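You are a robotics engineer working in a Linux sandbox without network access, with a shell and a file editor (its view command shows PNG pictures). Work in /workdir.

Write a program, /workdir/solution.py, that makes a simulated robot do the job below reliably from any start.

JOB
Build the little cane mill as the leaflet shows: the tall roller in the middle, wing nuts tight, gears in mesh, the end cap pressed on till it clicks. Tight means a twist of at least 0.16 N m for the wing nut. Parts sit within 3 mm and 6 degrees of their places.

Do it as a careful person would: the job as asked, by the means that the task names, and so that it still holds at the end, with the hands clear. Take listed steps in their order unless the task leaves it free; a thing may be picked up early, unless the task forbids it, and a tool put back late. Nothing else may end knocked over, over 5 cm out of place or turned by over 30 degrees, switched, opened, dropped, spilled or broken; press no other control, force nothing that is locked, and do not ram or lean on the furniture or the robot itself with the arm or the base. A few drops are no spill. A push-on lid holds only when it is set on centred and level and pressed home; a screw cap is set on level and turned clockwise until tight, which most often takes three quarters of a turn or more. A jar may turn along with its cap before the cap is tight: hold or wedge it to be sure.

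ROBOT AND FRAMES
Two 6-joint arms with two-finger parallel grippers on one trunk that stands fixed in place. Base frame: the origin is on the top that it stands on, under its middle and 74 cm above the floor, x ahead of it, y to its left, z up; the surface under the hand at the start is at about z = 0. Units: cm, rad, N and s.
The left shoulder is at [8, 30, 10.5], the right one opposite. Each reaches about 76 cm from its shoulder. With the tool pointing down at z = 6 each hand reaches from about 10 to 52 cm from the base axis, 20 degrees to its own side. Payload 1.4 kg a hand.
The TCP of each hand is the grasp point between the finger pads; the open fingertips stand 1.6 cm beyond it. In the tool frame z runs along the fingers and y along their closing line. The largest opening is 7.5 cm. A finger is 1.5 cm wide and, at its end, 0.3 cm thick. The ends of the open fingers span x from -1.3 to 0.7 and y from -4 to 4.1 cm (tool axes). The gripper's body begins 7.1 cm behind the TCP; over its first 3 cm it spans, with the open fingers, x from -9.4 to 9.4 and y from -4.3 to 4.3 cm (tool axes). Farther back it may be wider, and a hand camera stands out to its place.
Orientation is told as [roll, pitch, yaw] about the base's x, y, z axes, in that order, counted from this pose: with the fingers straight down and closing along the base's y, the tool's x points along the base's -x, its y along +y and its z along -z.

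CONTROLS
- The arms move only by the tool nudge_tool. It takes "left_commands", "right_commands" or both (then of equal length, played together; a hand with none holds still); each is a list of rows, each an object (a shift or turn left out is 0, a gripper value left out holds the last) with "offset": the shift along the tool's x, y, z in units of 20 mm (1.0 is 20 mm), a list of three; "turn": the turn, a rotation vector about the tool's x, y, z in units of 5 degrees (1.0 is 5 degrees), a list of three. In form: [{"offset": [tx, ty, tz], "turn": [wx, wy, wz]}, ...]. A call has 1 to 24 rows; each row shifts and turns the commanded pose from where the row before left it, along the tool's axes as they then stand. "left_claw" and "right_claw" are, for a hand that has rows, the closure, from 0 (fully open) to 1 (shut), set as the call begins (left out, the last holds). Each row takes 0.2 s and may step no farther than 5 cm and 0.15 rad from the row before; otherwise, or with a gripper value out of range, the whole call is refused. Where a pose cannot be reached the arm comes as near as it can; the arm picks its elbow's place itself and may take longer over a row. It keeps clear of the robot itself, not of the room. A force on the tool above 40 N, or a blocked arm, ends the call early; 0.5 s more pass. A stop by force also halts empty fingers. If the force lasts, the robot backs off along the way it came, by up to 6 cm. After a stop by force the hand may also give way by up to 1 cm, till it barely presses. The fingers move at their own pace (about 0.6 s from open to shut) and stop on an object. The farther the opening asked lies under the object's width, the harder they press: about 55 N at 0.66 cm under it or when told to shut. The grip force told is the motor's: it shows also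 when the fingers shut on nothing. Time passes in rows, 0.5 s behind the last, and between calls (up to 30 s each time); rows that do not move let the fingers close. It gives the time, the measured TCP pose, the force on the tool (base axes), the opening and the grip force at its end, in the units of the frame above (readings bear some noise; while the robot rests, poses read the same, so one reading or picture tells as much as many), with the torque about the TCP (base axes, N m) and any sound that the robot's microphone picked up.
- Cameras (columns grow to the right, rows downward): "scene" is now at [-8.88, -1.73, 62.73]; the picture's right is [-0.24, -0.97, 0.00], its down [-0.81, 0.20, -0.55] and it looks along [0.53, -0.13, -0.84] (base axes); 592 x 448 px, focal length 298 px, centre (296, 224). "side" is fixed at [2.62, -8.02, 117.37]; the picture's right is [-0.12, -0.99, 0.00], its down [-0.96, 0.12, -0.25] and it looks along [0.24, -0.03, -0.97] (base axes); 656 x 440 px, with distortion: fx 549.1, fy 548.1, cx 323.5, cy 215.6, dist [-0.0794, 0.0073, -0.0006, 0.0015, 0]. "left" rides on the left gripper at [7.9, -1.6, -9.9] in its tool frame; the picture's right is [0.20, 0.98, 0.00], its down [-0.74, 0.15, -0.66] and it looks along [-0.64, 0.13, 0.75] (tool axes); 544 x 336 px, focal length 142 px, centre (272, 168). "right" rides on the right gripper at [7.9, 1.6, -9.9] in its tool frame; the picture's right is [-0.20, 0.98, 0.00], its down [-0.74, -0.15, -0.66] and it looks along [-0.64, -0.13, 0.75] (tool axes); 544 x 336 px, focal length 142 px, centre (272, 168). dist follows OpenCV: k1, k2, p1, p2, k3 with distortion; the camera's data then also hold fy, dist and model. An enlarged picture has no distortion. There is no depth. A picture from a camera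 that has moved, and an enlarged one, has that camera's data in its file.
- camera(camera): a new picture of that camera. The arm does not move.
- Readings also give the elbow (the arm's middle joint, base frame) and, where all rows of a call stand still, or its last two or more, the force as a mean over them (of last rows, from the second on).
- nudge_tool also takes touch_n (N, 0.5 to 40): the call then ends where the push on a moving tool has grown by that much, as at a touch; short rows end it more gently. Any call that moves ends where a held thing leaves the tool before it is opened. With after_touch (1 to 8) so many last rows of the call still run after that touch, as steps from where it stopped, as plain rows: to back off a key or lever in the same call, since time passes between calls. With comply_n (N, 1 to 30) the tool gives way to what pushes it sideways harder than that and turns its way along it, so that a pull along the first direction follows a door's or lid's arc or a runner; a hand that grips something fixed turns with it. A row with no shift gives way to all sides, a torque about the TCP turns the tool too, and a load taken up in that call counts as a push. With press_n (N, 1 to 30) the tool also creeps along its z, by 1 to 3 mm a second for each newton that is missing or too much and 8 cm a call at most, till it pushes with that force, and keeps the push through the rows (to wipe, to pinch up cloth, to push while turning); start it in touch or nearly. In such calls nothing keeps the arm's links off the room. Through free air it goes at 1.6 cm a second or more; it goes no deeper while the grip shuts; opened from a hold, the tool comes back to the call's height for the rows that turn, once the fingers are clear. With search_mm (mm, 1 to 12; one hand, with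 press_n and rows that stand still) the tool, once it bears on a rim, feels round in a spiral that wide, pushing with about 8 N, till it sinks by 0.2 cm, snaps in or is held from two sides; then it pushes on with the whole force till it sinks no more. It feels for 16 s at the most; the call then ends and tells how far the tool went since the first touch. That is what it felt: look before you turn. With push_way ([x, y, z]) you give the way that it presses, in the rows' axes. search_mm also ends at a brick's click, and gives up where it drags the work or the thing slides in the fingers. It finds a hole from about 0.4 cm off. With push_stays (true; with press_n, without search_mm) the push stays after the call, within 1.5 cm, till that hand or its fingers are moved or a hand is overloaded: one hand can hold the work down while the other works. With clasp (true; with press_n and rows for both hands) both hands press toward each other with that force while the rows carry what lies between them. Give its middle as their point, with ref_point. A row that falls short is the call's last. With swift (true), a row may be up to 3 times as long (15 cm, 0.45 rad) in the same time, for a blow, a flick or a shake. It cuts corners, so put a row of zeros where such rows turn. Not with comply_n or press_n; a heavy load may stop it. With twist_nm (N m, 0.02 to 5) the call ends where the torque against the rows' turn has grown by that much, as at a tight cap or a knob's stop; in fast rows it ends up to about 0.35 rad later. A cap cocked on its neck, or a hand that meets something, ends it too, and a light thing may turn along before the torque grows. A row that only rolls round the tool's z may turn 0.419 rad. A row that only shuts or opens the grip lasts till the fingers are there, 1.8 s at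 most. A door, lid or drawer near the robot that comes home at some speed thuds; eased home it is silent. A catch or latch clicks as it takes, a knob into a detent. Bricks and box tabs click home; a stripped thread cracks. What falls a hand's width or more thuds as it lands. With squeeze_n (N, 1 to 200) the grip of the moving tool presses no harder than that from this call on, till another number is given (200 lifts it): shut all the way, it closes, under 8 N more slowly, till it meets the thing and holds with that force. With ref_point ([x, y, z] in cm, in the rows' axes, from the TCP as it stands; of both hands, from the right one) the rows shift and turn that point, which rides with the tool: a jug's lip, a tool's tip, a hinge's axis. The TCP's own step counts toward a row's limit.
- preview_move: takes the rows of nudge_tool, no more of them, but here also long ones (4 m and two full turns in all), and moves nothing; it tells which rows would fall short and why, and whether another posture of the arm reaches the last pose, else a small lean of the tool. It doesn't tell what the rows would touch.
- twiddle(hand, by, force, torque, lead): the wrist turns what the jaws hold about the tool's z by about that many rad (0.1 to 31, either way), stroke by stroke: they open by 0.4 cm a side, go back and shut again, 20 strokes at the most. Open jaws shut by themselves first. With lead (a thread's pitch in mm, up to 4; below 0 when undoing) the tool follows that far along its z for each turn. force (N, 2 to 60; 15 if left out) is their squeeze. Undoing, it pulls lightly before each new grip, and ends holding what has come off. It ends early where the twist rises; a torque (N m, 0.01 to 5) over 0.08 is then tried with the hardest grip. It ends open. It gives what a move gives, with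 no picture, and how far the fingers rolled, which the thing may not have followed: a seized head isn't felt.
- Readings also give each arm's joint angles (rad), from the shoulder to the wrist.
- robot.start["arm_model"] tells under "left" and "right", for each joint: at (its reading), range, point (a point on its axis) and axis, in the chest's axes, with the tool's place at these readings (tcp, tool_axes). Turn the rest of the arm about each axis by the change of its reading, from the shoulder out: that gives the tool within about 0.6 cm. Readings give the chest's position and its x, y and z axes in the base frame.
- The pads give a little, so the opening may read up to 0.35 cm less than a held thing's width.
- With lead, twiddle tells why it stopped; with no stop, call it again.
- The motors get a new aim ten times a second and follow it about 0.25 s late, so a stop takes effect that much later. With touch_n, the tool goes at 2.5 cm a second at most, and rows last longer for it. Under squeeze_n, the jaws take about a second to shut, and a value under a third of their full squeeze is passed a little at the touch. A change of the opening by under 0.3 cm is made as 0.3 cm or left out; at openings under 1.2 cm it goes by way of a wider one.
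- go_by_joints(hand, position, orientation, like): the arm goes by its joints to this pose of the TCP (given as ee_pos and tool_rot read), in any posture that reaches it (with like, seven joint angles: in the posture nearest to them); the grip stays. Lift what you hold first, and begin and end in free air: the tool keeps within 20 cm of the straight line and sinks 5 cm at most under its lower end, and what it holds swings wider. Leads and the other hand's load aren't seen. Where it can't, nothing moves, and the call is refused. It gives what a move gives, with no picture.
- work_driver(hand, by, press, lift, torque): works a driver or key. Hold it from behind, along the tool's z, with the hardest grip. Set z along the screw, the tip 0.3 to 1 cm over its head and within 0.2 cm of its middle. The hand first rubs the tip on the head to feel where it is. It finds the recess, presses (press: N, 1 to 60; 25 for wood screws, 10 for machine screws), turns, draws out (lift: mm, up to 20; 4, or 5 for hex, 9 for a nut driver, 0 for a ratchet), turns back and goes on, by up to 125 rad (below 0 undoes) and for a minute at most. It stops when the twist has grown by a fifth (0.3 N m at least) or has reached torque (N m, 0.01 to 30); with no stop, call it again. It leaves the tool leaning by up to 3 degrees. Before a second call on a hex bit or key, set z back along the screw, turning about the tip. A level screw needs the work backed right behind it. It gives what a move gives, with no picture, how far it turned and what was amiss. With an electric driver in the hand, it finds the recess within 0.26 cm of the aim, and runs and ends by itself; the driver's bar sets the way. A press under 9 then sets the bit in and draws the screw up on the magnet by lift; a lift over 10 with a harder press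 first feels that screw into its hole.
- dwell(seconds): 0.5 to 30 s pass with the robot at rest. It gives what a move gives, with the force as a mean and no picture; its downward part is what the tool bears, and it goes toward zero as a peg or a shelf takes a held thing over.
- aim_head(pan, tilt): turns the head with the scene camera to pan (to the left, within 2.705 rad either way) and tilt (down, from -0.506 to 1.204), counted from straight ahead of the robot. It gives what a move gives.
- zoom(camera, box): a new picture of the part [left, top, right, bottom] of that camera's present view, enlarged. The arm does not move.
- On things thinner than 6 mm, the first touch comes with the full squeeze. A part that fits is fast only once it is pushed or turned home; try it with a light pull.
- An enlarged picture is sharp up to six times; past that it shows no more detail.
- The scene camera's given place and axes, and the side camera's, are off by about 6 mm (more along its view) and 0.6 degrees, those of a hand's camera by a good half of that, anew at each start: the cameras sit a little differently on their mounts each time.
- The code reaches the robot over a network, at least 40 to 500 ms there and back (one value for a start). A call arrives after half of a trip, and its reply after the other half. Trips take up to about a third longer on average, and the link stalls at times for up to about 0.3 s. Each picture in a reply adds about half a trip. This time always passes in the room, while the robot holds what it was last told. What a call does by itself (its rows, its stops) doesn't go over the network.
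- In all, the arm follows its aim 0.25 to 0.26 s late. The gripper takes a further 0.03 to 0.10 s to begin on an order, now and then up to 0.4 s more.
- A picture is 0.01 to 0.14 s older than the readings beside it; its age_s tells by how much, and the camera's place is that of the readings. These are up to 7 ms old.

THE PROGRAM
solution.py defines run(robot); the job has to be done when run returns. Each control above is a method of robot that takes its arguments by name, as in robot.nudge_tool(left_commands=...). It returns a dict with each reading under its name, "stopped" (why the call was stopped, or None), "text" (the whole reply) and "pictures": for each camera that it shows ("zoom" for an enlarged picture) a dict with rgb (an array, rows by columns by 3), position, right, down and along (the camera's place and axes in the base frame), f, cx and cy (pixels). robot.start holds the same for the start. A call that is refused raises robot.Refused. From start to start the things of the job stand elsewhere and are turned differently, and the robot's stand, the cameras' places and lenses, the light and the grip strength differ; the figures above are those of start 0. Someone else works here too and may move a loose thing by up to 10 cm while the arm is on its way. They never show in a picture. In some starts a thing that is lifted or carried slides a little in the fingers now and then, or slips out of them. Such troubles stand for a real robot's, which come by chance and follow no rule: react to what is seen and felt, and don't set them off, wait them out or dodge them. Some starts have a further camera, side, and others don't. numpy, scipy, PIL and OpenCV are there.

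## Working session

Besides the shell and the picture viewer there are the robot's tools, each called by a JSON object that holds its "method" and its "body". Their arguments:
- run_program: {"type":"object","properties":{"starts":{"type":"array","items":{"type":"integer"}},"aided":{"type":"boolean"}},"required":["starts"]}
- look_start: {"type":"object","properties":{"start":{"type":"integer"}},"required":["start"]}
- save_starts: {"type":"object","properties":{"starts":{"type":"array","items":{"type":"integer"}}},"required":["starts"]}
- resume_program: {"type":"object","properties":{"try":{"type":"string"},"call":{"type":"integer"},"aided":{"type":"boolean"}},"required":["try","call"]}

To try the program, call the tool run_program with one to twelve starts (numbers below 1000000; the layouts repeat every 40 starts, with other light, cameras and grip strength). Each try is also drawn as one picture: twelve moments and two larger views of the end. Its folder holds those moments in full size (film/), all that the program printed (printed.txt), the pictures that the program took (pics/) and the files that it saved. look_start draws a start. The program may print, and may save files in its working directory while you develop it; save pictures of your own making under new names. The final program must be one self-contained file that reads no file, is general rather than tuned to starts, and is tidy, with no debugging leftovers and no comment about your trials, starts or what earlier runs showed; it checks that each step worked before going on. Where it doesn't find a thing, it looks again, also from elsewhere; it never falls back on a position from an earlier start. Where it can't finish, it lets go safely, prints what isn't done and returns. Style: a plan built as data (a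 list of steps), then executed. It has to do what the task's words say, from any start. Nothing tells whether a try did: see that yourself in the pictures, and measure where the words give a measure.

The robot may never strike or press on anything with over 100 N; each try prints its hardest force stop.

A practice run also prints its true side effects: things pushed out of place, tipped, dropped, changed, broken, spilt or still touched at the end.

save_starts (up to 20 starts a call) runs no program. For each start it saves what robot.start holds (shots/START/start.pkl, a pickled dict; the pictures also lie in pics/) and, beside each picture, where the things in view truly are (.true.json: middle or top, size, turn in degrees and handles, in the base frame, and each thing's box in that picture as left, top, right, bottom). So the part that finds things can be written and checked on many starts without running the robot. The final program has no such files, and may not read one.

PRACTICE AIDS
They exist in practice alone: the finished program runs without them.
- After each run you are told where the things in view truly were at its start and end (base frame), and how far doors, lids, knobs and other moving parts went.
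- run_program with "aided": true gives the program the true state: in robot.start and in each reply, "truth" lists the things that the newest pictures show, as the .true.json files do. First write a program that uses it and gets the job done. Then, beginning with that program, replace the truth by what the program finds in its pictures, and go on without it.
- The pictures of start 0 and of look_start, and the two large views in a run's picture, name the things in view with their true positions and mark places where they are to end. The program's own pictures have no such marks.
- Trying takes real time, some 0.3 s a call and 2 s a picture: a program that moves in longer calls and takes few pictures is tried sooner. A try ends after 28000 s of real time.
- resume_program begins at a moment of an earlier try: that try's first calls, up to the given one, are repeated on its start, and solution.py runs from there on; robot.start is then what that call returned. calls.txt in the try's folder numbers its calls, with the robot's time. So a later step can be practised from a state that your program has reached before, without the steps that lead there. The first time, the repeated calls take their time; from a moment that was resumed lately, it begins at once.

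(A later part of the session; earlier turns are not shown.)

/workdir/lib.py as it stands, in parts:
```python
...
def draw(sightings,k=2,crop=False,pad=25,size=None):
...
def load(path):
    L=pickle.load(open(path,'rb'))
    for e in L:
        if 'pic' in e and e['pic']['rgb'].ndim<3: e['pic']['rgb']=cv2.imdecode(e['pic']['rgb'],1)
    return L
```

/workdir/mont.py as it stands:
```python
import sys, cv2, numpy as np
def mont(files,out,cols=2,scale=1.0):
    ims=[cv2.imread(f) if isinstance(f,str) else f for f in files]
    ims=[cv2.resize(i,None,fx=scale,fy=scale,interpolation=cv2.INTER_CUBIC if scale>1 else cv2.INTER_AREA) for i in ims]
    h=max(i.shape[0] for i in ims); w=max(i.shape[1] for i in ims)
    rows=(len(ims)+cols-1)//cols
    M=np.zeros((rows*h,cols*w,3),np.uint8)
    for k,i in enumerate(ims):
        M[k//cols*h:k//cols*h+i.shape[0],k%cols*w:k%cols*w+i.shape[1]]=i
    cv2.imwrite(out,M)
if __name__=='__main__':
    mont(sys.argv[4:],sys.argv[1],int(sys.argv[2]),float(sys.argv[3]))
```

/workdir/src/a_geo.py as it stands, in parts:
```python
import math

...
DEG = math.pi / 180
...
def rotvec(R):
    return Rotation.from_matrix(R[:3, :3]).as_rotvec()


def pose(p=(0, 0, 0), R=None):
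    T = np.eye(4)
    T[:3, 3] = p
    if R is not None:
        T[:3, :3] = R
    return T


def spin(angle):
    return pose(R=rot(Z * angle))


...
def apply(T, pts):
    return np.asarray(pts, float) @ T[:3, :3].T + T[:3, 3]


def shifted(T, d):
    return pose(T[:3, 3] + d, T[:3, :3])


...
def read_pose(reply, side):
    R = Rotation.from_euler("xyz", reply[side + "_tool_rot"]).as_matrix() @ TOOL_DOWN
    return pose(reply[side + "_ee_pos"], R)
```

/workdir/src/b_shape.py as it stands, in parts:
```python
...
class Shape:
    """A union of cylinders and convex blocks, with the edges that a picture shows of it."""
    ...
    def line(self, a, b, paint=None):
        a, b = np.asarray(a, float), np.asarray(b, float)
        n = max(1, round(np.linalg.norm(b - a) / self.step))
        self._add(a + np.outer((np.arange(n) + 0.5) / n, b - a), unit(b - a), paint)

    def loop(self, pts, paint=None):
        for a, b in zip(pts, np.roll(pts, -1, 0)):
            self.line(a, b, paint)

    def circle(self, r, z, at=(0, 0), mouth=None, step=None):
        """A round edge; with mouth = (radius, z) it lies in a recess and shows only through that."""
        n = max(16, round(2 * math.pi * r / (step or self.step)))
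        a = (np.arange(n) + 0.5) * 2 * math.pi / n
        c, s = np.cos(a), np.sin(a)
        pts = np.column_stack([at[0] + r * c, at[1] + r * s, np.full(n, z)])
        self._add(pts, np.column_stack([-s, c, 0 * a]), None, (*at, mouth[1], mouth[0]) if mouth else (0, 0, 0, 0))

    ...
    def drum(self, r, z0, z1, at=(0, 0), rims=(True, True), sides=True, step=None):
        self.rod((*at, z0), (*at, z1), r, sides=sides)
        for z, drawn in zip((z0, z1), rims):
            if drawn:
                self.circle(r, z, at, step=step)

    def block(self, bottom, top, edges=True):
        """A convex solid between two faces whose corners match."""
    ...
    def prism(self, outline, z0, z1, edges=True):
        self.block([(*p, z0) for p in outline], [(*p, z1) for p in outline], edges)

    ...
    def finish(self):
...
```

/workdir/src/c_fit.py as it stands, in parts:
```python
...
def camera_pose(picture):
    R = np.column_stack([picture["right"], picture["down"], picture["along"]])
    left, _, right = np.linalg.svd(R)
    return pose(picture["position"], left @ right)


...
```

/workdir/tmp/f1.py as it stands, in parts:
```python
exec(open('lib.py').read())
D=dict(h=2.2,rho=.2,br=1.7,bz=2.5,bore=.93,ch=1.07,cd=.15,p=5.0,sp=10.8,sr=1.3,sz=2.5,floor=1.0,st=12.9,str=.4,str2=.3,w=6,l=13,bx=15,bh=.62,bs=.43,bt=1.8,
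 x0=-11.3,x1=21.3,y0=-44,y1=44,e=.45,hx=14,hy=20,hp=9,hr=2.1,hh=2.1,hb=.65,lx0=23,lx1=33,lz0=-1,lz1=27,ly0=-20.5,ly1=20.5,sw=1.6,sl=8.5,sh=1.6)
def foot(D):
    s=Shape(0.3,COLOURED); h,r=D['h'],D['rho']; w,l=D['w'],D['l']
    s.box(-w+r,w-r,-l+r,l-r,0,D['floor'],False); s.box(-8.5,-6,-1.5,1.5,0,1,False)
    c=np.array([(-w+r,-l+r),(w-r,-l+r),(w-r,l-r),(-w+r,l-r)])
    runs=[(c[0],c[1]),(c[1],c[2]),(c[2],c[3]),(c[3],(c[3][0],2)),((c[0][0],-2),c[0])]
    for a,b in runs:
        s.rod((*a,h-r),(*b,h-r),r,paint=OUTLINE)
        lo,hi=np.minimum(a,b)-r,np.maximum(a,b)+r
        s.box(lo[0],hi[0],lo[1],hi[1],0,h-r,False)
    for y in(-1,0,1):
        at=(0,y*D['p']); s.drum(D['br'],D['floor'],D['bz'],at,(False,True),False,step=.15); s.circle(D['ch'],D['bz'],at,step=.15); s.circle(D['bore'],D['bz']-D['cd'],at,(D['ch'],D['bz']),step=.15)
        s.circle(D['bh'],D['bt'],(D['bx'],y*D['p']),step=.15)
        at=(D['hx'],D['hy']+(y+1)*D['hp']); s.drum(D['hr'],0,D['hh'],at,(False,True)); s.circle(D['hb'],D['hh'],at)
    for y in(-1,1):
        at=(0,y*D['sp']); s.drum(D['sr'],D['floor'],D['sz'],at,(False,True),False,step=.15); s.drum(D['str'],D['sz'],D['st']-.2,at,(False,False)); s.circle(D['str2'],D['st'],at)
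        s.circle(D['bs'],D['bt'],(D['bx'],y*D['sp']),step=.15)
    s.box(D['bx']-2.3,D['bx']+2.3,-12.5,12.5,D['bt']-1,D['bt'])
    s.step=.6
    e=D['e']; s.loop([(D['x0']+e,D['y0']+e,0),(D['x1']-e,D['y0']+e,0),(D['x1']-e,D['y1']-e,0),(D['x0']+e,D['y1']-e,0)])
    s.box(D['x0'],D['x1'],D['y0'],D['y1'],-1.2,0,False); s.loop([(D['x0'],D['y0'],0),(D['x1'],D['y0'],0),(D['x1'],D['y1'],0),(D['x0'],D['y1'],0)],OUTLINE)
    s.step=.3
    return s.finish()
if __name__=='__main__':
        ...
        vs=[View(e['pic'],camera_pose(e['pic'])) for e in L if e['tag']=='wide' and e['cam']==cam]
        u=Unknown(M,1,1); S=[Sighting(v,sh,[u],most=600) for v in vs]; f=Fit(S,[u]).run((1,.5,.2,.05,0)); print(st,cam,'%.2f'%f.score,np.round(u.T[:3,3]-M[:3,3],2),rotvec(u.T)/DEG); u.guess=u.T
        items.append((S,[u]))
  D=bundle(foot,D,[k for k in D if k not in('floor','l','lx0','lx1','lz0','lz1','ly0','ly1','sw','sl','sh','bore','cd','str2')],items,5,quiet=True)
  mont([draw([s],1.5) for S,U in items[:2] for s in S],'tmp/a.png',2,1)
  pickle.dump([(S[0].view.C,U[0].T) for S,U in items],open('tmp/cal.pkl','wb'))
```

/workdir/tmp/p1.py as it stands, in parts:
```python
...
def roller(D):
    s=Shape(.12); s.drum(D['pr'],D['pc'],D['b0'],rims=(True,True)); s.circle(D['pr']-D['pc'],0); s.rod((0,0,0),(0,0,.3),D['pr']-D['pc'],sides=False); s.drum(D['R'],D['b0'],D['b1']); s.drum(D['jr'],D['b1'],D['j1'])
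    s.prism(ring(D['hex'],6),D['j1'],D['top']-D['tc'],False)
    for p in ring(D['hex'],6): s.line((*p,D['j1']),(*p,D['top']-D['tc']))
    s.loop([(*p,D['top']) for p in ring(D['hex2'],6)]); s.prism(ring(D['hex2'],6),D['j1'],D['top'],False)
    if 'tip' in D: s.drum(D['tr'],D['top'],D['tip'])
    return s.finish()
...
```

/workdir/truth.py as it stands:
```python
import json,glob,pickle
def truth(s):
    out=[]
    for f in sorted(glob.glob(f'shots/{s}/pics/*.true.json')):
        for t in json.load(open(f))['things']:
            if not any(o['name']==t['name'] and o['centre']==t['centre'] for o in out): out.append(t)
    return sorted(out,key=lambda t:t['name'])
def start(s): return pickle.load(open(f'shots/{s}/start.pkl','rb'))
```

View /workdir/tmp/a.png

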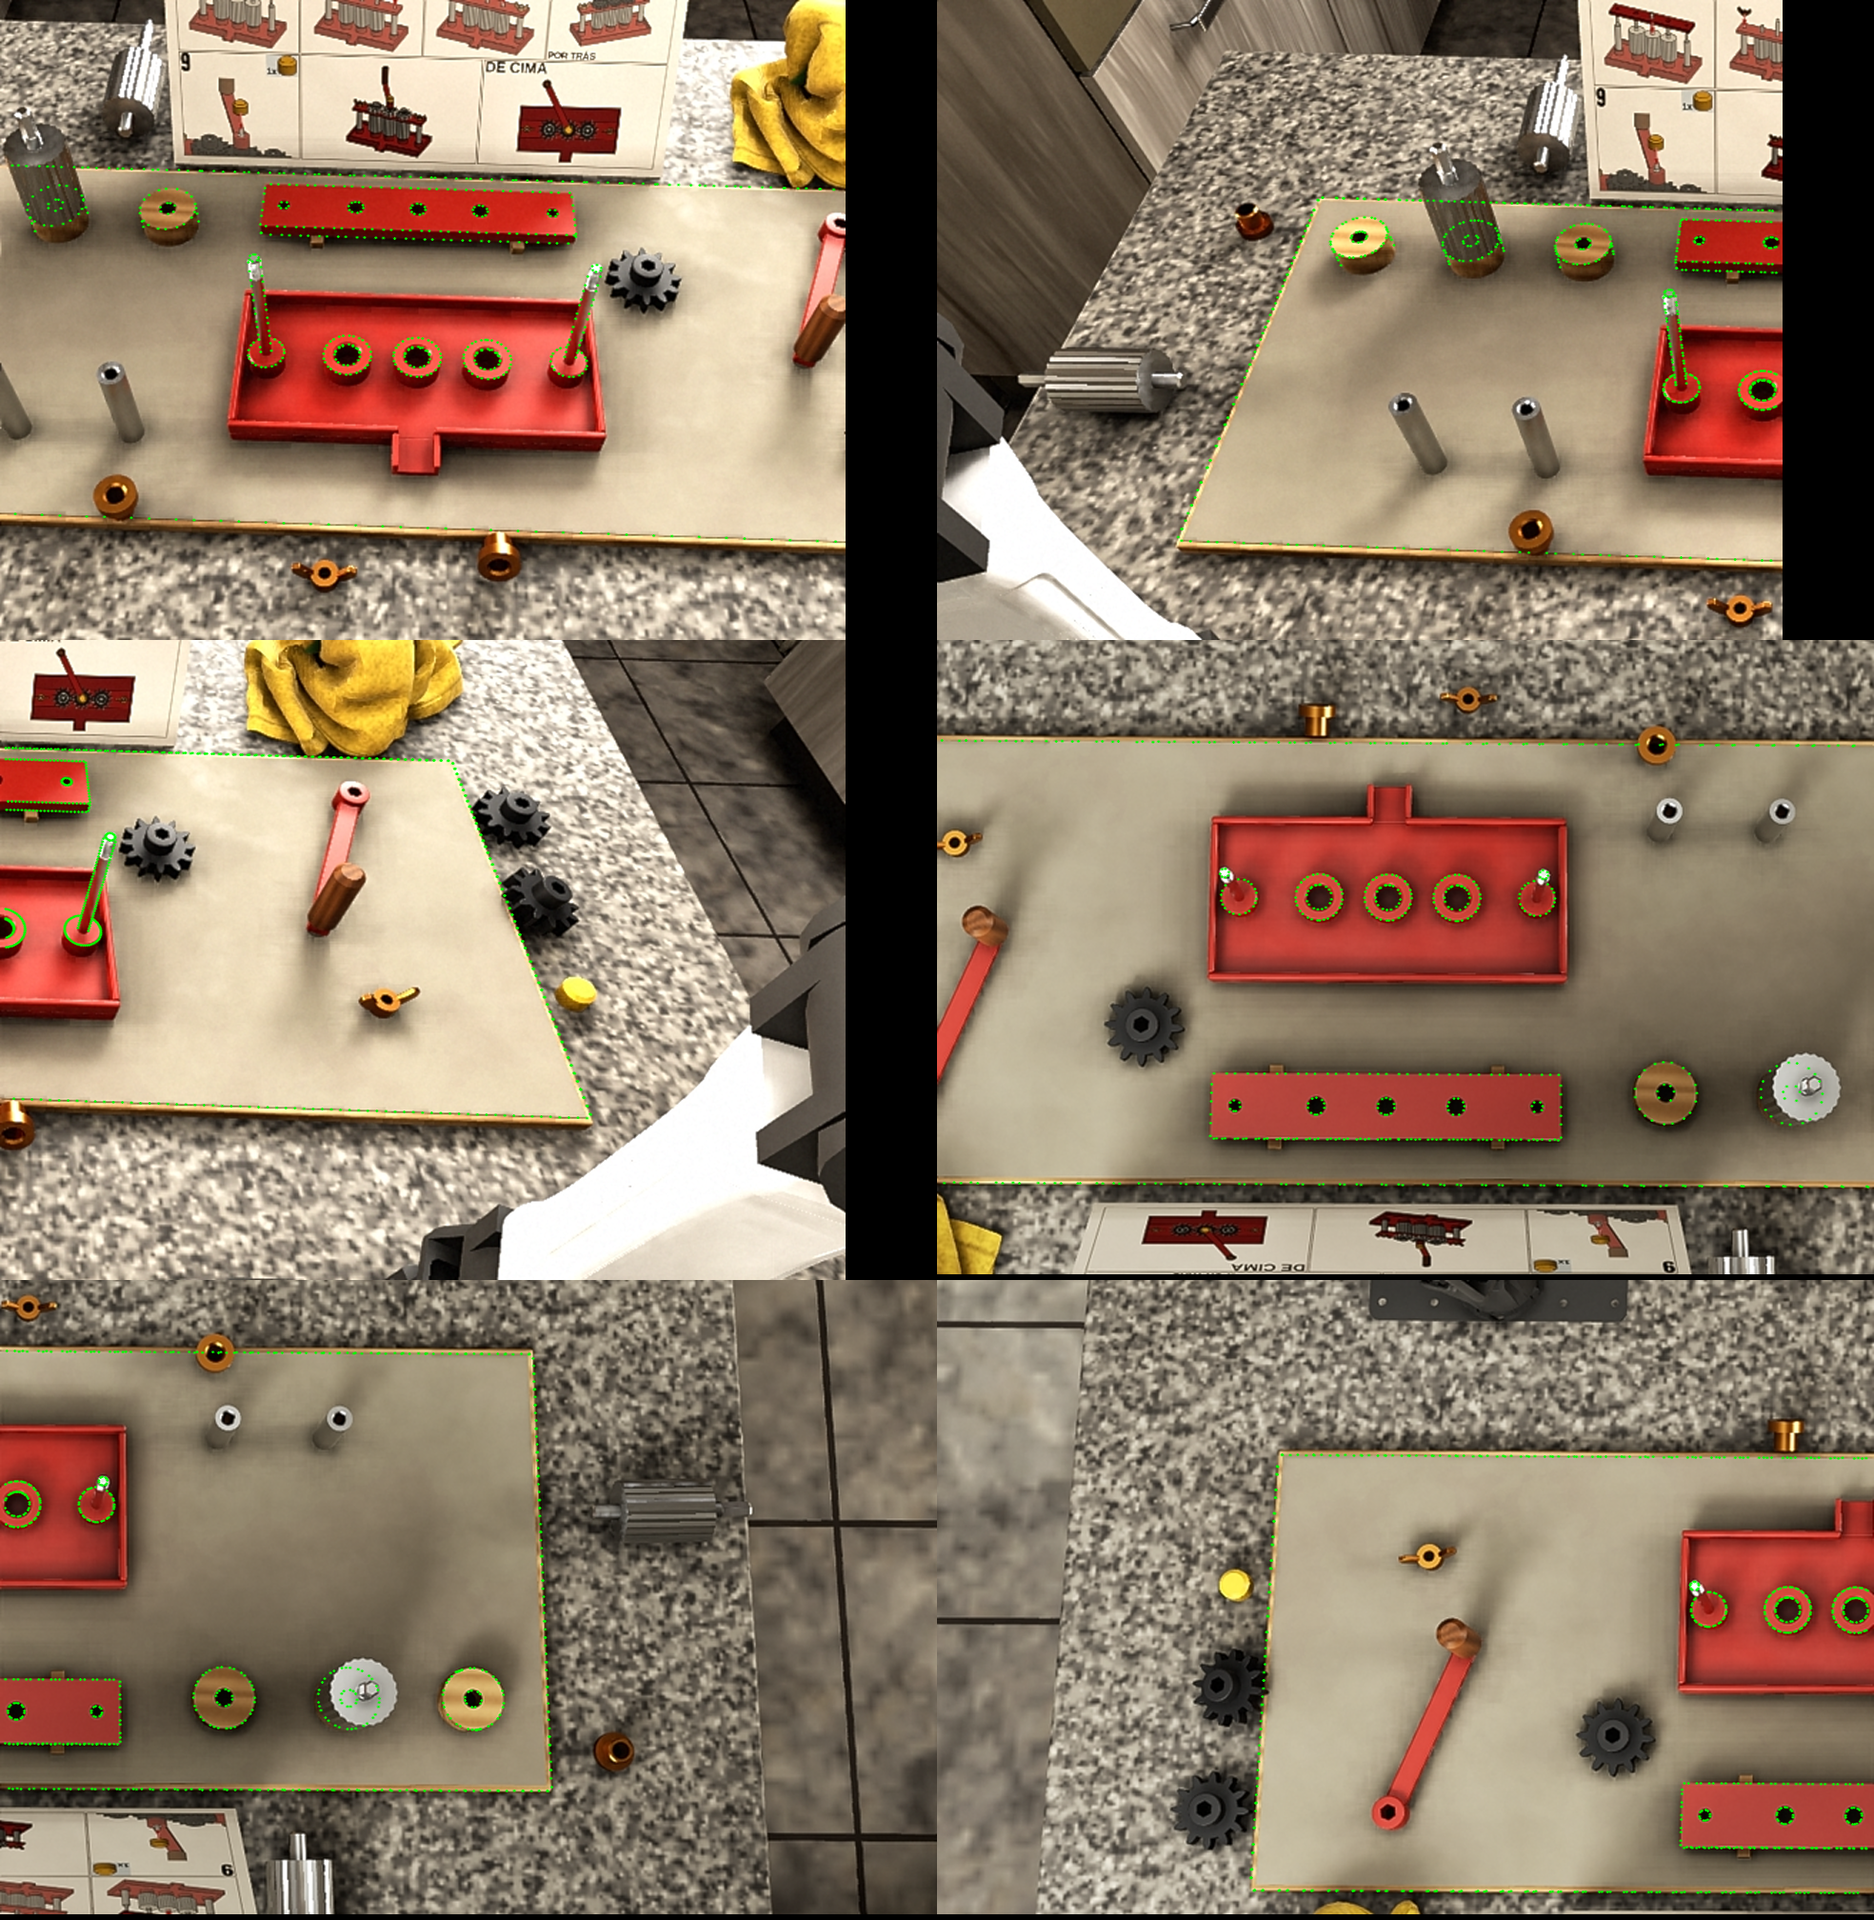

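```bash
cd /workdir; python - <<'E'
s=open('tmp/f1.py').read()
s=s.replace("x0=-11.3,x1=21.3,y0=-44,y1=44,e=.45,hx=14,hy=20,hp=9,hr=2.1,hh=2.1,hb=.65","x0=-12.0,x1=20.4,y0=-43.9,y1=43.9,e=.4,ez=0,oz=-.2,hx=14,hy=20,hp=9,hr=2.2,hh=2.1,hb=.62")
a=s.index("    e=D['e'];"); b=s.index("    s.step=.3\n")
s=s[:a]+"""    for e,z in((0,D['ez']),(-D['e'],D['oz'])): s.loop([(D['x0']+e,D['y0']+e,z),(D['x1']-e,D['y0']+e,z),(D['x1']-e,D['y1']-e,z),(D['x0']+e,D['y1']-e,z)])
"""+s[b:]
s=s.replace("'bore','cd','str2')","'bore','cd','str2','bz','ch')").replace("ch=1.07","ch=.93").replace("bore=.93","bore=.8").replace("print(st,cam,'%.2f'%f.score,np.round(u.T[:3,3]-M[:3,3],2),rotvec(u.T)/DEG); ","")
s=s.replace("mont([draw([s],1.5) for S,U in items[:2] for s in S],'tmp/a.png',2,1)","""
  ims=[]
  for i,st in enumerate((44,45,46,51,53,56,58,65,74,78)):
    L=load('runs/011_start%d/data.pkl'%st); T=items[2*i+1][1][0].T; e=[e for e in L if e['tag']=='full'][1]['pic']
    K=np.array([[e['f'],0,e['cx']-.5],[0,e['fy'],e['cy']-.5],[0,0,1]]); C=inv(inv(T)@camera_pose(e)); k=4
    y,x=np.meshgrid(np.arange(62,-62,-1/k),np.arange(48,-32,-1/k)); P=np.stack([x,y,0*x-1.2],-1).reshape(-1,3)
    uv=cv2.projectPoints(P,rotvec(C),C[:3,3],K,e['dist'])[0].reshape(*x.shape,2).astype(np.float32); im=cv2.remap(e['rgb'][...,::-1].copy(),uv,None,cv2.INTER_LINEAR)
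    for g in range(-60,61,10): cv2.line(im,((62-g)*k,0),((62-g)*k,999),(0,255,0) if g==0 else (255,255,0)); cv2.line(im,(0,(48-g)*k),(999,(48-g)*k),(0,255,0) if g==0 else (255,255,0))
    cv2.putText(im,str(np.round(inv(C)[:3,3])),(5,300),0,.6,(0,0,255),2); ims.append(im)
  mont(ims[:9],'tmp/a.png',3,1.2)
  for i in (0,2,4):
    print(items[i][0][0].view.C[:3,3],items[i][1][0].T[:3,3])
""")
open('tmp/f1.py','w').write(s)
E
time python tmp/f1.py
```

```text
0.633 h=2.332 rho=0.404 br=1.699 p=4.997 sp=10.805 sr=1.294 sz=2.465 st=12.818 str=0.383 w=5.995 bx=14.986 bh=0.601 bs=0.392 bt=1.810 x0=-12.221 x1=20.331 y0=-43.783 y1=43.798 e=0.221 ez=0.093 oz=-0.285 hx=13.972 hy=19.981 hp=8.995 hr=2.207 hh=2.113 hb=0.608
sd h:0.053 rho:0.078 br:0.002 p:0.003 sp:0.004 sr:0.003 sz:0.010 st:0.013 str:0.003 w:0.006 bx:0.006 bh:0.004 bs:0.006 bt:0.010 x0:0.005 x1:0.009 y0:0.014 y1:0.014 e:0.003 ez:0.010 oz:0.010 hx:0.008 hy:0.008 hp:0.005 hr:0.003 hh:0.013 hb:0.005
[-8.49  0.27 62.95] [33.101 -1.607  0.633]
[-8.65 -1.46 62.93] [ 33.268 -11.894   1.168]
[-8.73 -2.39 63.11] [ 32.481 -21.296   0.351]
real	0m52.188s
user	0m55.638s
sys	0m0.728s
```

View /workdir/tmp/a.png

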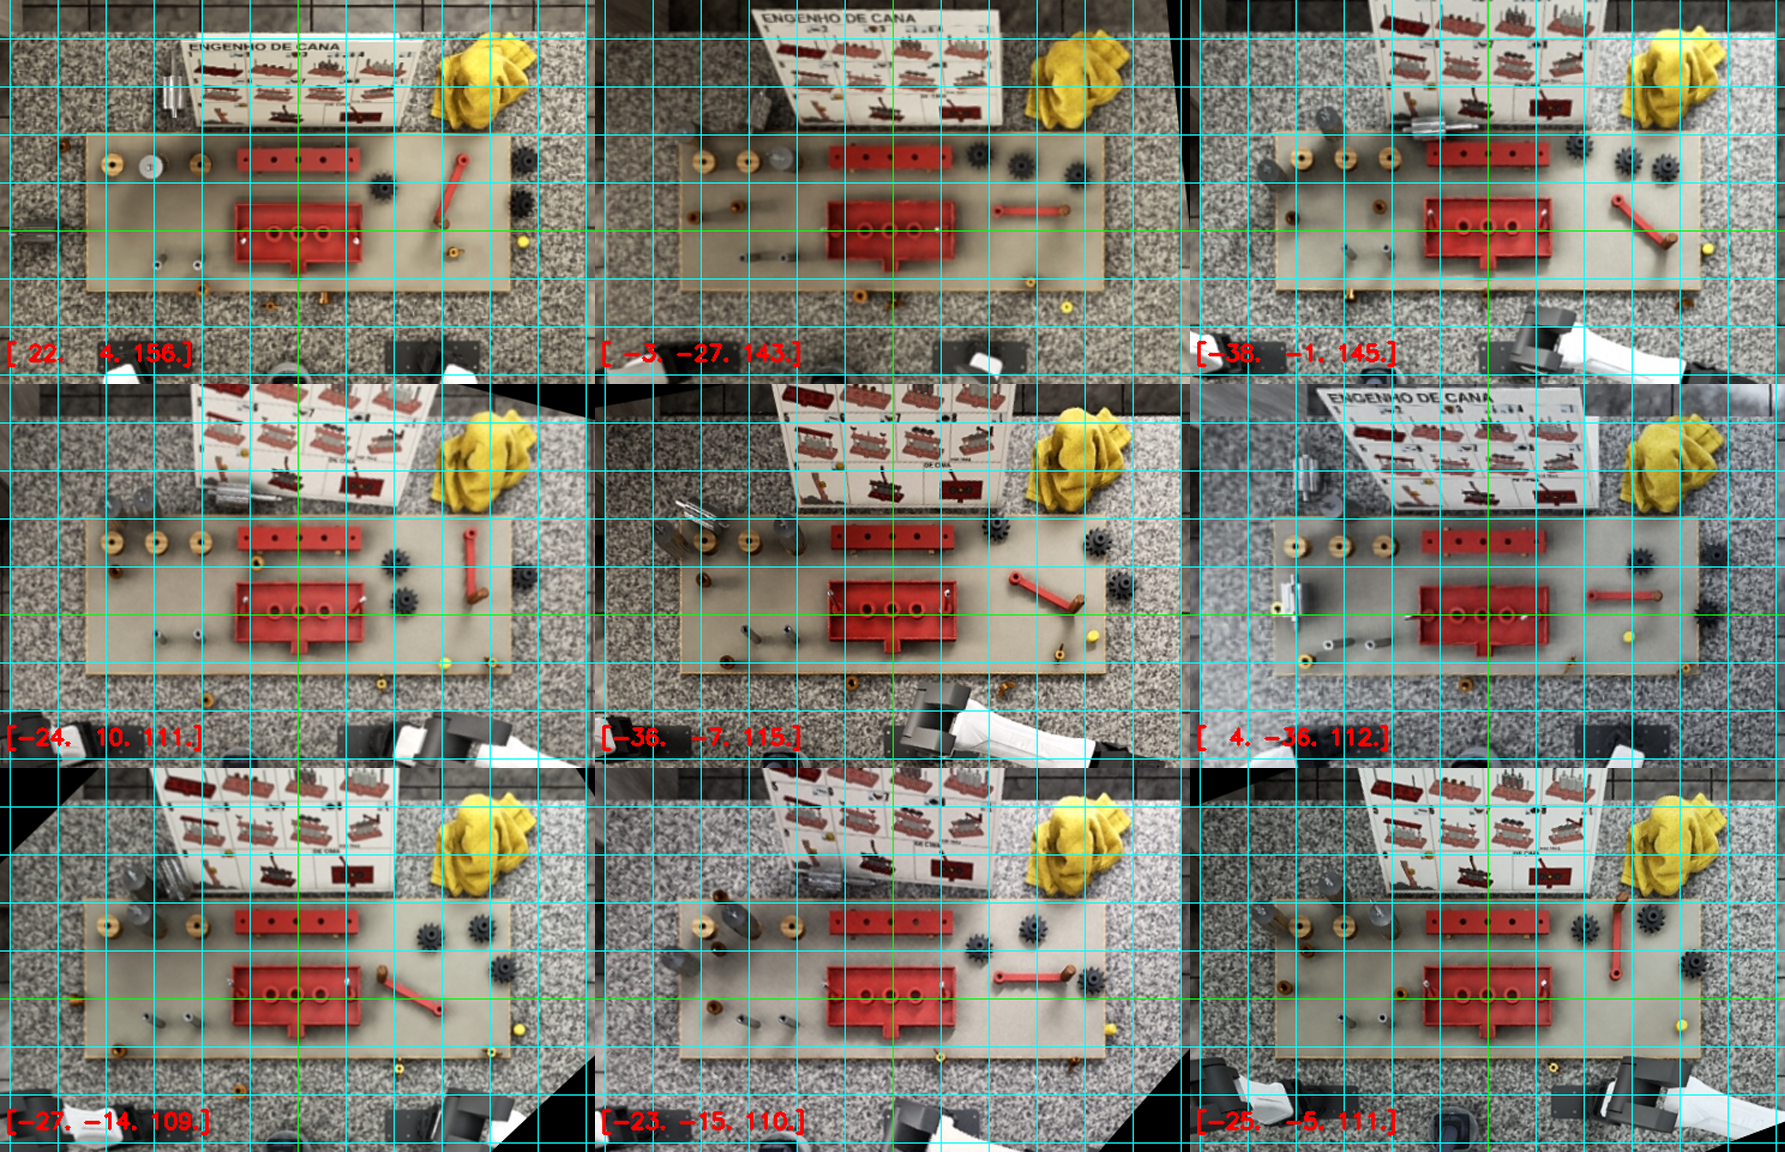

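```bash
cd /workdir; cat > tmp/v4.py <<'E'
exec(open('lib.py').read())
for f in('runs/007_start9/data.pkl','runs/006_start2/data.pkl','runs/008_start38/data.pkl'):
  L=load(f); out=[]
  for e in L:
    if e.get('cam') in('left','right'):
        s=e['cam']; T=read_pose(e['state'],s); M=inv(T)@camera_pose(e['pic'])
        out.append((s,M))
  for s in('left','right'):
    A=[o[1] for o in out if o[0]==s]
    if A: print(s,len(A),np.mean([a[:3,3] for a in A],0),np.std([a[:3,3] for a in A],0),np.std([rotvec(inv(A[0])@a) for a in A],0)/DEG,np.round(np.mean([rotvec(a) for a in A],0),4))
E
python tmp/v4.py
```

```text
right 154 [ 8.031  1.668 -9.828] [0.056 0.078 0.031] [0.068 0.059 0.046] [-0.515 -0.634  1.689]
left 31 [ 7.942 -1.616 -9.956] [0.042 0.065 0.031] [0.077 0.049 0.06 ] [-0.6   -0.487  1.303]
right 31 [ 8.022  1.593 -9.842] [0.039 0.101 0.023] [0.039 0.047 0.055] [-0.515 -0.632  1.69 ]
left 22 [ 7.869 -1.592 -9.917] [0.042 0.035 0.02 ] [0.066 0.042 0.046] [-0.599 -0.489  1.303]
right 24 [ 7.946  1.682 -9.84 ] [0.086 0.093 0.028] [0.046 0.047 0.039] [-0.515 -0.633  1.689]
```

```bash
cd /workdir; cat > src/d_kit.py <<'E'


# ---------------------------------------------------------------- the kit
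# The world frame has its origin under the middle of the mill's foot, on the board; x points away
# from the spout. A part's frame has its origin at the bottom of its axis and z up, as it is built in.

TABLE = -1.2
BOARD = (-12.45, 20.55, -44.0, 44.0)
SHAFTS, STUDS, HOLDERS = (-5.0, 0.0, 5.0), (-10.8, 10.8), ((14.0, 20.0), (14.0, 29.0), (14.0, 38.0))
STUD_TOP = 12.9


def polygon(r, n, first=0.0):
    a = first + np.arange(n) * 2 * math.pi / n
    return np.column_stack([r * np.cos(a), r * np.sin(a)])


def at_height(outline, z):
    return [(*p, z) for p in outline]


def foot_shape():
    s = Shape(0.2, COLOURED)
    s.box(-5.8, 5.8, -12.8, 12.8, 0, 1.0, False)
    s.box(-8.5, -5.6, -1.6, 1.6, 0, 1.7, False)
    corners = np.array([(-5.8, -2), (-5.8, -12.8), (5.8, -12.8), (5.8, 12.8), (-5.8, 12.8), (-5.8, 2)])
    for a, b in zip(corners, corners[1:]):
        low, high = np.minimum(a, b) - 0.2, np.maximum(a, b) + 0.2
        s.box(low[0], high[0], low[1], high[1], 0, 2.0, False)
        s.rod((*a, 2.0), (*b, 2.0), 0.2, paint=OUTLINE)
    for y in SHAFTS:
        s.drum(1.7, 1.0, 2.5, (0, y), (False, True), False, 0.12)
        s.circle(0.92, 2.35, (0, y), (1.07, 2.5), 0.12)
    for y in STUDS:
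        s.drum(1.3, 1.0, 2.5, (0, y), (False, True), False, 0.12)
        s.drum(0.39, 2.5, STUD_TOP - 0.05, (0, y), (False, False))
        s.circle(0.3, STUD_TOP, (0, y))
    return s.finish()


def board_shape():
    s, (x0, x1, y0, y1) = Shape(0.5, COLOURED), BOARD
    for inset, z in ((0.22, 0.08), (0.0, -0.28)):
        s.loop(at_height([(x0 + inset, y0 + inset), (x1 - inset, y0 + inset), (x1 - inset, y1 - inset),
                          (x0 + inset, y1 - inset)], z))
    s.step = 0.2
    for at in HOLDERS:
        s.drum(2.2, 0, 2.1, at, (False, True))
        s.circle(0.61, 2.1, at)
    for y in (-8.0, 8.0):
        s.box(12.2, 17.8, y - 0.5, y + 0.5, 0, 0.8, False)
    return s.finish()


def leaflet_shape():
    s, section = Shape(0.6), [(0, 0), (14.9, 25.7), (19, 0)]
    s.block([(x, -21, z) for x, z in section], [(x, 21, z) for x, z in section], False)
    s.loop([(0, -21, 0.1), (0, 21, 0.1), (14.9, 21, 25.7), (14.9, -21, 25.7)])
    return s.finish()


def heap_shape(radius):
    s = Shape()
    s.drum(radius, 0, 6.0)
    s.drum(0.65 * radius, 6.0, 11.0)
    return s.finish()


def bush_shape():
    s = Shape(0.08, COLOURED)
    s.drum(0.78, 0, 0.2, rims=(True, False), sides=False)
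    s.drum(0.89, 0.11, 1.5)
    s.drum(1.39, 1.5, 2.3)
    s.circle(0.63, 0)
    s.circle(0.77, 2.3)
    s.circle(0.63, 2.13, mouth=(0.77, 2.3))
    return s.finish()


def roller_shape(top, tip=None):
    s = Shape(0.12)
    s.drum(0.46, 0, 0.2, rims=(True, False), sides=False)
    s.drum(0.59, 0.13, 2.0)
    s.drum(2.31, 2.0, 8.5)
    s.drum(0.59, 8.5, 9.5)
    s.drum(0.54, 9.5, top - 0.15, rims=(False, False))
    s.drum(0.39, top - 0.2, top, rims=(False, True), sides=False)
    if tip:
        s.drum(0.29, top, tip)
    return s.finish()


def shaft_shape(top):
    """The six-sided upper end of a roller."""
    s = Shape(0.06)
    s.prism(polygon(0.577, 6), 9.5, top - 0.17, False)
    for corner in polygon(0.577, 6):
        s.line((*corner, 9.6), (*corner, top - 0.17))
    s.loop(at_height(polygon(0.577, 6), top - 0.17))
    s.loop(at_height(polygon(0.41, 6), top))
    return s.finish()


def spacer_shape():
    s = Shape(0.1)
    s.drum(0.9, 0, 7.5)
    for z, depth in ((0, 0.15), (7.5, -0.15)):
        s.circle(0.44, z + depth, mouth=(0.6, z), step=0.05)
    return s.finish()


def bridge_shape():
    s = Shape(0.2, COLOURED)
    s.box(-2.3, 2.3, -12.5, 12.5, 0, 1.0)
    for y in SHAFTS + STUDS:
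        s.circle(0.61 if y in SHAFTS else 0.4, 1.0, (0, y), step=0.1)
    return s.finish()


def nut_shape():
    s = Shape(0.06, COLOURED)
    s.drum(0.9, 0, 1.1)
    s.circle(0.42, 1.1)
    s.circle(0.42, 0)
    wing = [(0.7, 0.15), (1.35, 0.4), (2.08, 1.2), (2.07, 1.92), (1.59, 2.1), (0.67, 1.06)]
    for k in (1, -1):
        s.block([(k * x, -0.17, z) for x, z in wing], [(k * x, 0.17, z) for x, z in wing])
    return s.finish()


def gear_shape():
    s = Shape(0.1)
    s.drum(2.1, 0, 1.2, rims=(False, False), sides=False)
    s.drum(1.19, 1.2, 2.37, rims=(False, True))
    tooth = [(2.05, -0.275), (2.5, -0.235), (2.85, -0.085), (2.85, 0.085), (2.5, 0.235), (2.05, 0.275)]
    for k in range(12):
        low, high = (apply(spin(k * 30 * DEG), at_height(tooth, z)) for z in (0, 1.2))
        s.block(low, high, False)
        for i in range(5):
            s.line(low[i], low[i + 1])
            s.line(high[i], high[i + 1])
        s.line(low[2], high[2])
        s.line(low[3], high[3])
        s.line(high[5], apply(spin(30 * DEG), high[0]))
    s.step = 0.04
    s.loop(at_height(polygon(0.612, 6), 2.4))
    s.loop(at_height(polygon(0.612, 6), 0))
    return s.finish()


def crank_shape():
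    s = Shape(0.15, COLOURED)
    s.box(0.9, 13.9, -0.75, 0.75, 0.4, 1.2)
    s.drum(1.1, 1.2, 6.5, (13.3, 0))
    s.drum(0.78, 6.5, 7.0, (13.3, 0), (False, True), False)
    s.step = 0.07
    s.drum(1.2, 0, 1.6)
    s.loop(at_height(polygon(0.612, 6, 30 * DEG), 1.6))
    return s.finish()


def cap_shape():
    s = Shape(0.07, COLOURED)
    s.drum(1.1, 0, 1.21)
    s.drum(0.79, 1.2, 1.5, rims=(False, True), sides=False)
    s.circle(0.43, 0)
    return s.finish()


def plain_shape(*drums):
    s = Shape(0.3)
    for r, z0, z1 in drums:
        s.drum(r, z0, z1)
    return s.finish()


@dataclass
class Hold:
    """Where a part may be gripped: a point, the width there and the closing lines' headings (degrees)."""
    point: tuple
    width: float
    headings: tuple = (0,)
    cost: float = 0.0


@dataclass
class Kind:
    """A kind of part. It looks the same after 1/turns of a turn round its axis (24: it is round)."""
    name: str
    count: int
    colour: str
    shape: Shape
    turns: int
    holds: list
    tilts: tuple
    solid: Shape = None

    def __post_init__(self):
        self.solid = self.solid or self.shape
        self.middle = self.shape.centre
        skin = np.vstack([self.solid.samples[:, :3]] + [self._skin(rod) for rod in self.solid.rods])
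        self.skin = skin[np.unique(np.round(skin / 0.35), axis=0, return_index=True)[1]]

    @staticmethod
    def _skin(rod):
        rings = np.linspace(0, rod[6], max(2, round(rod[6] / 0.7)))
        return np.array([(*(rod[:2] + p), rod[2] + z) for z in rings for p in polygon(rod[7], round(6 + 6 * rod[7]))])


def along_axis(width, heights, cost=0.0):
    return [Hold((0, 0, z), width, cost=cost) for z in heights]


BUSH = Kind("bush", 3, "bronze", bush_shape(), 24, along_axis(2.8, [1.9]), (0, 180, 72, 90, 35))
SIDE_ROLLER = Kind("side roller", 2, "steel", roller_shape(11.8), 24,
                   along_axis(4.65, [4.0, 5.3, 6.5, 7.5]) + along_axis(1.0, [10.7], 1.0), (0, 90, 101, 80))
KING_ROLLER = Kind("king roller", 1, "steel", roller_shape(14.2, 15.1), 24,
                   along_axis(4.65, [4.0, 5.3, 6.5, 7.5]) + along_axis(1.0, [10.7, 12.0], 1.0), (0, 90, 101, 80))
SPACER = Kind("spacer", 2, "grey", spacer_shape(), 24, along_axis(1.8, [3.8, 5.0, 6.2]), (0, 90))
BRIDGE = Kind("bridge", 1, "red", bridge_shape(), 2,
              [Hold((0, y, 0.5), 4.6, cost=0.1 * abs(y)) for y in (-5, -2.5, 0, 2.5, 5)], (0,))
NUT = Kind("wing nut", 2, "bronze", nut_shape(), 2,
           [Hold((0, 0, 0.6), 1.8, (90,)), Hold((0, 0, 1.5), 4.15, (0,), 1.0)], (0, 25, 48, 90, 125, 180))
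GEAR = Kind("gear", 3, "black", gear_shape(), 6, [Hold((0, 0, 1.9), 2.4, (0, 15, 30, 45))], (0, 16, 180, 145),
            plain_shape((2.85, 0, 1.2), (1.2, 1.2, 2.4)))
CRANK = Kind("crank", 1, "red", crank_shape(), 1,
             [Hold((0, 0, 0.9), 2.4, (90, 270)), Hold((3.0, 0, 0.8), 1.5, (90, 270), 0.5)], (0,))
CAP = Kind("end cap", 1, "yellow", cap_shape(), 24, along_axis(2.2, [0.75]), (0, 180, 90, 45))
KINDS = [BRIDGE, CRANK, GEAR, BUSH, NUT, CAP, KING_ROLLER, SIDE_ROLLER, SPACER]

FOOT_SHAPE, BOARD_SHAPE, LEAFLET_SHAPE = foot_shape(), board_shape(), leaflet_shape()
SHAFT_SHAPES = {SIDE_ROLLER.name: shaft_shape(11.8), KING_ROLLER.name: shaft_shape(14.2)}


def ground(pts):
    """The height of the board or the table under points."""
    x0, x1, y0, y1 = BOARD
    x, y = pts[..., 0], pts[..., 1]
    return np.where((x > x0) & (x < x1) & (y > y0) & (y < y1), 0.0, TABLE)


def ground_distance(pts):
    x0, x1, y0, y1 = BOARD
    x, y, z = pts[..., 0], pts[..., 1], pts[..., 2]
    beyond = np.maximum(np.maximum(x0 - x, x - x1), np.maximum(y0 - y, y - y1))
    to_board = np.where(beyond > 0, np.hypot(beyond, np.maximum(z, 0)), z)
    return np.minimum(to_board, z - TABLE)


def resting(kind, R, xy):
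    """The pose of a part with that orientation and its middle over xy, let down on the board or table."""
    T = pose(np.array([xy[0], xy[1], 0.0]) - R @ kind.middle, R)
    skin = apply(T, kind.skin)
    return shifted(T, Z * (ground(skin) - skin[:, 2]).max())
E
sed -i 's/^import math$/import math\nfrom dataclasses import dataclass/' src/a_geo.py; python -c "
exec(open('lib.py').read())
for k in KINDS: print(k.name,len(k.skin),k.middle,len(k.shape.samples))"
```

```text
bridge 408 [0.  0.  0.5] 776
crank 373 [6.6 0.  3.5] 803
gear 148 [0.  0.  1.2] 1083
bush 147 [0.   0.   1.15] 577
wing nut 102 [0.   0.   1.05] 704
end cap 83 [0.   0.   0.75] 308
king roller 385 [0.   0.   7.55] 442
side roller 356 [0.  0.  5.9] 410
spacer 151 [0.   0.   3.75] 224
```

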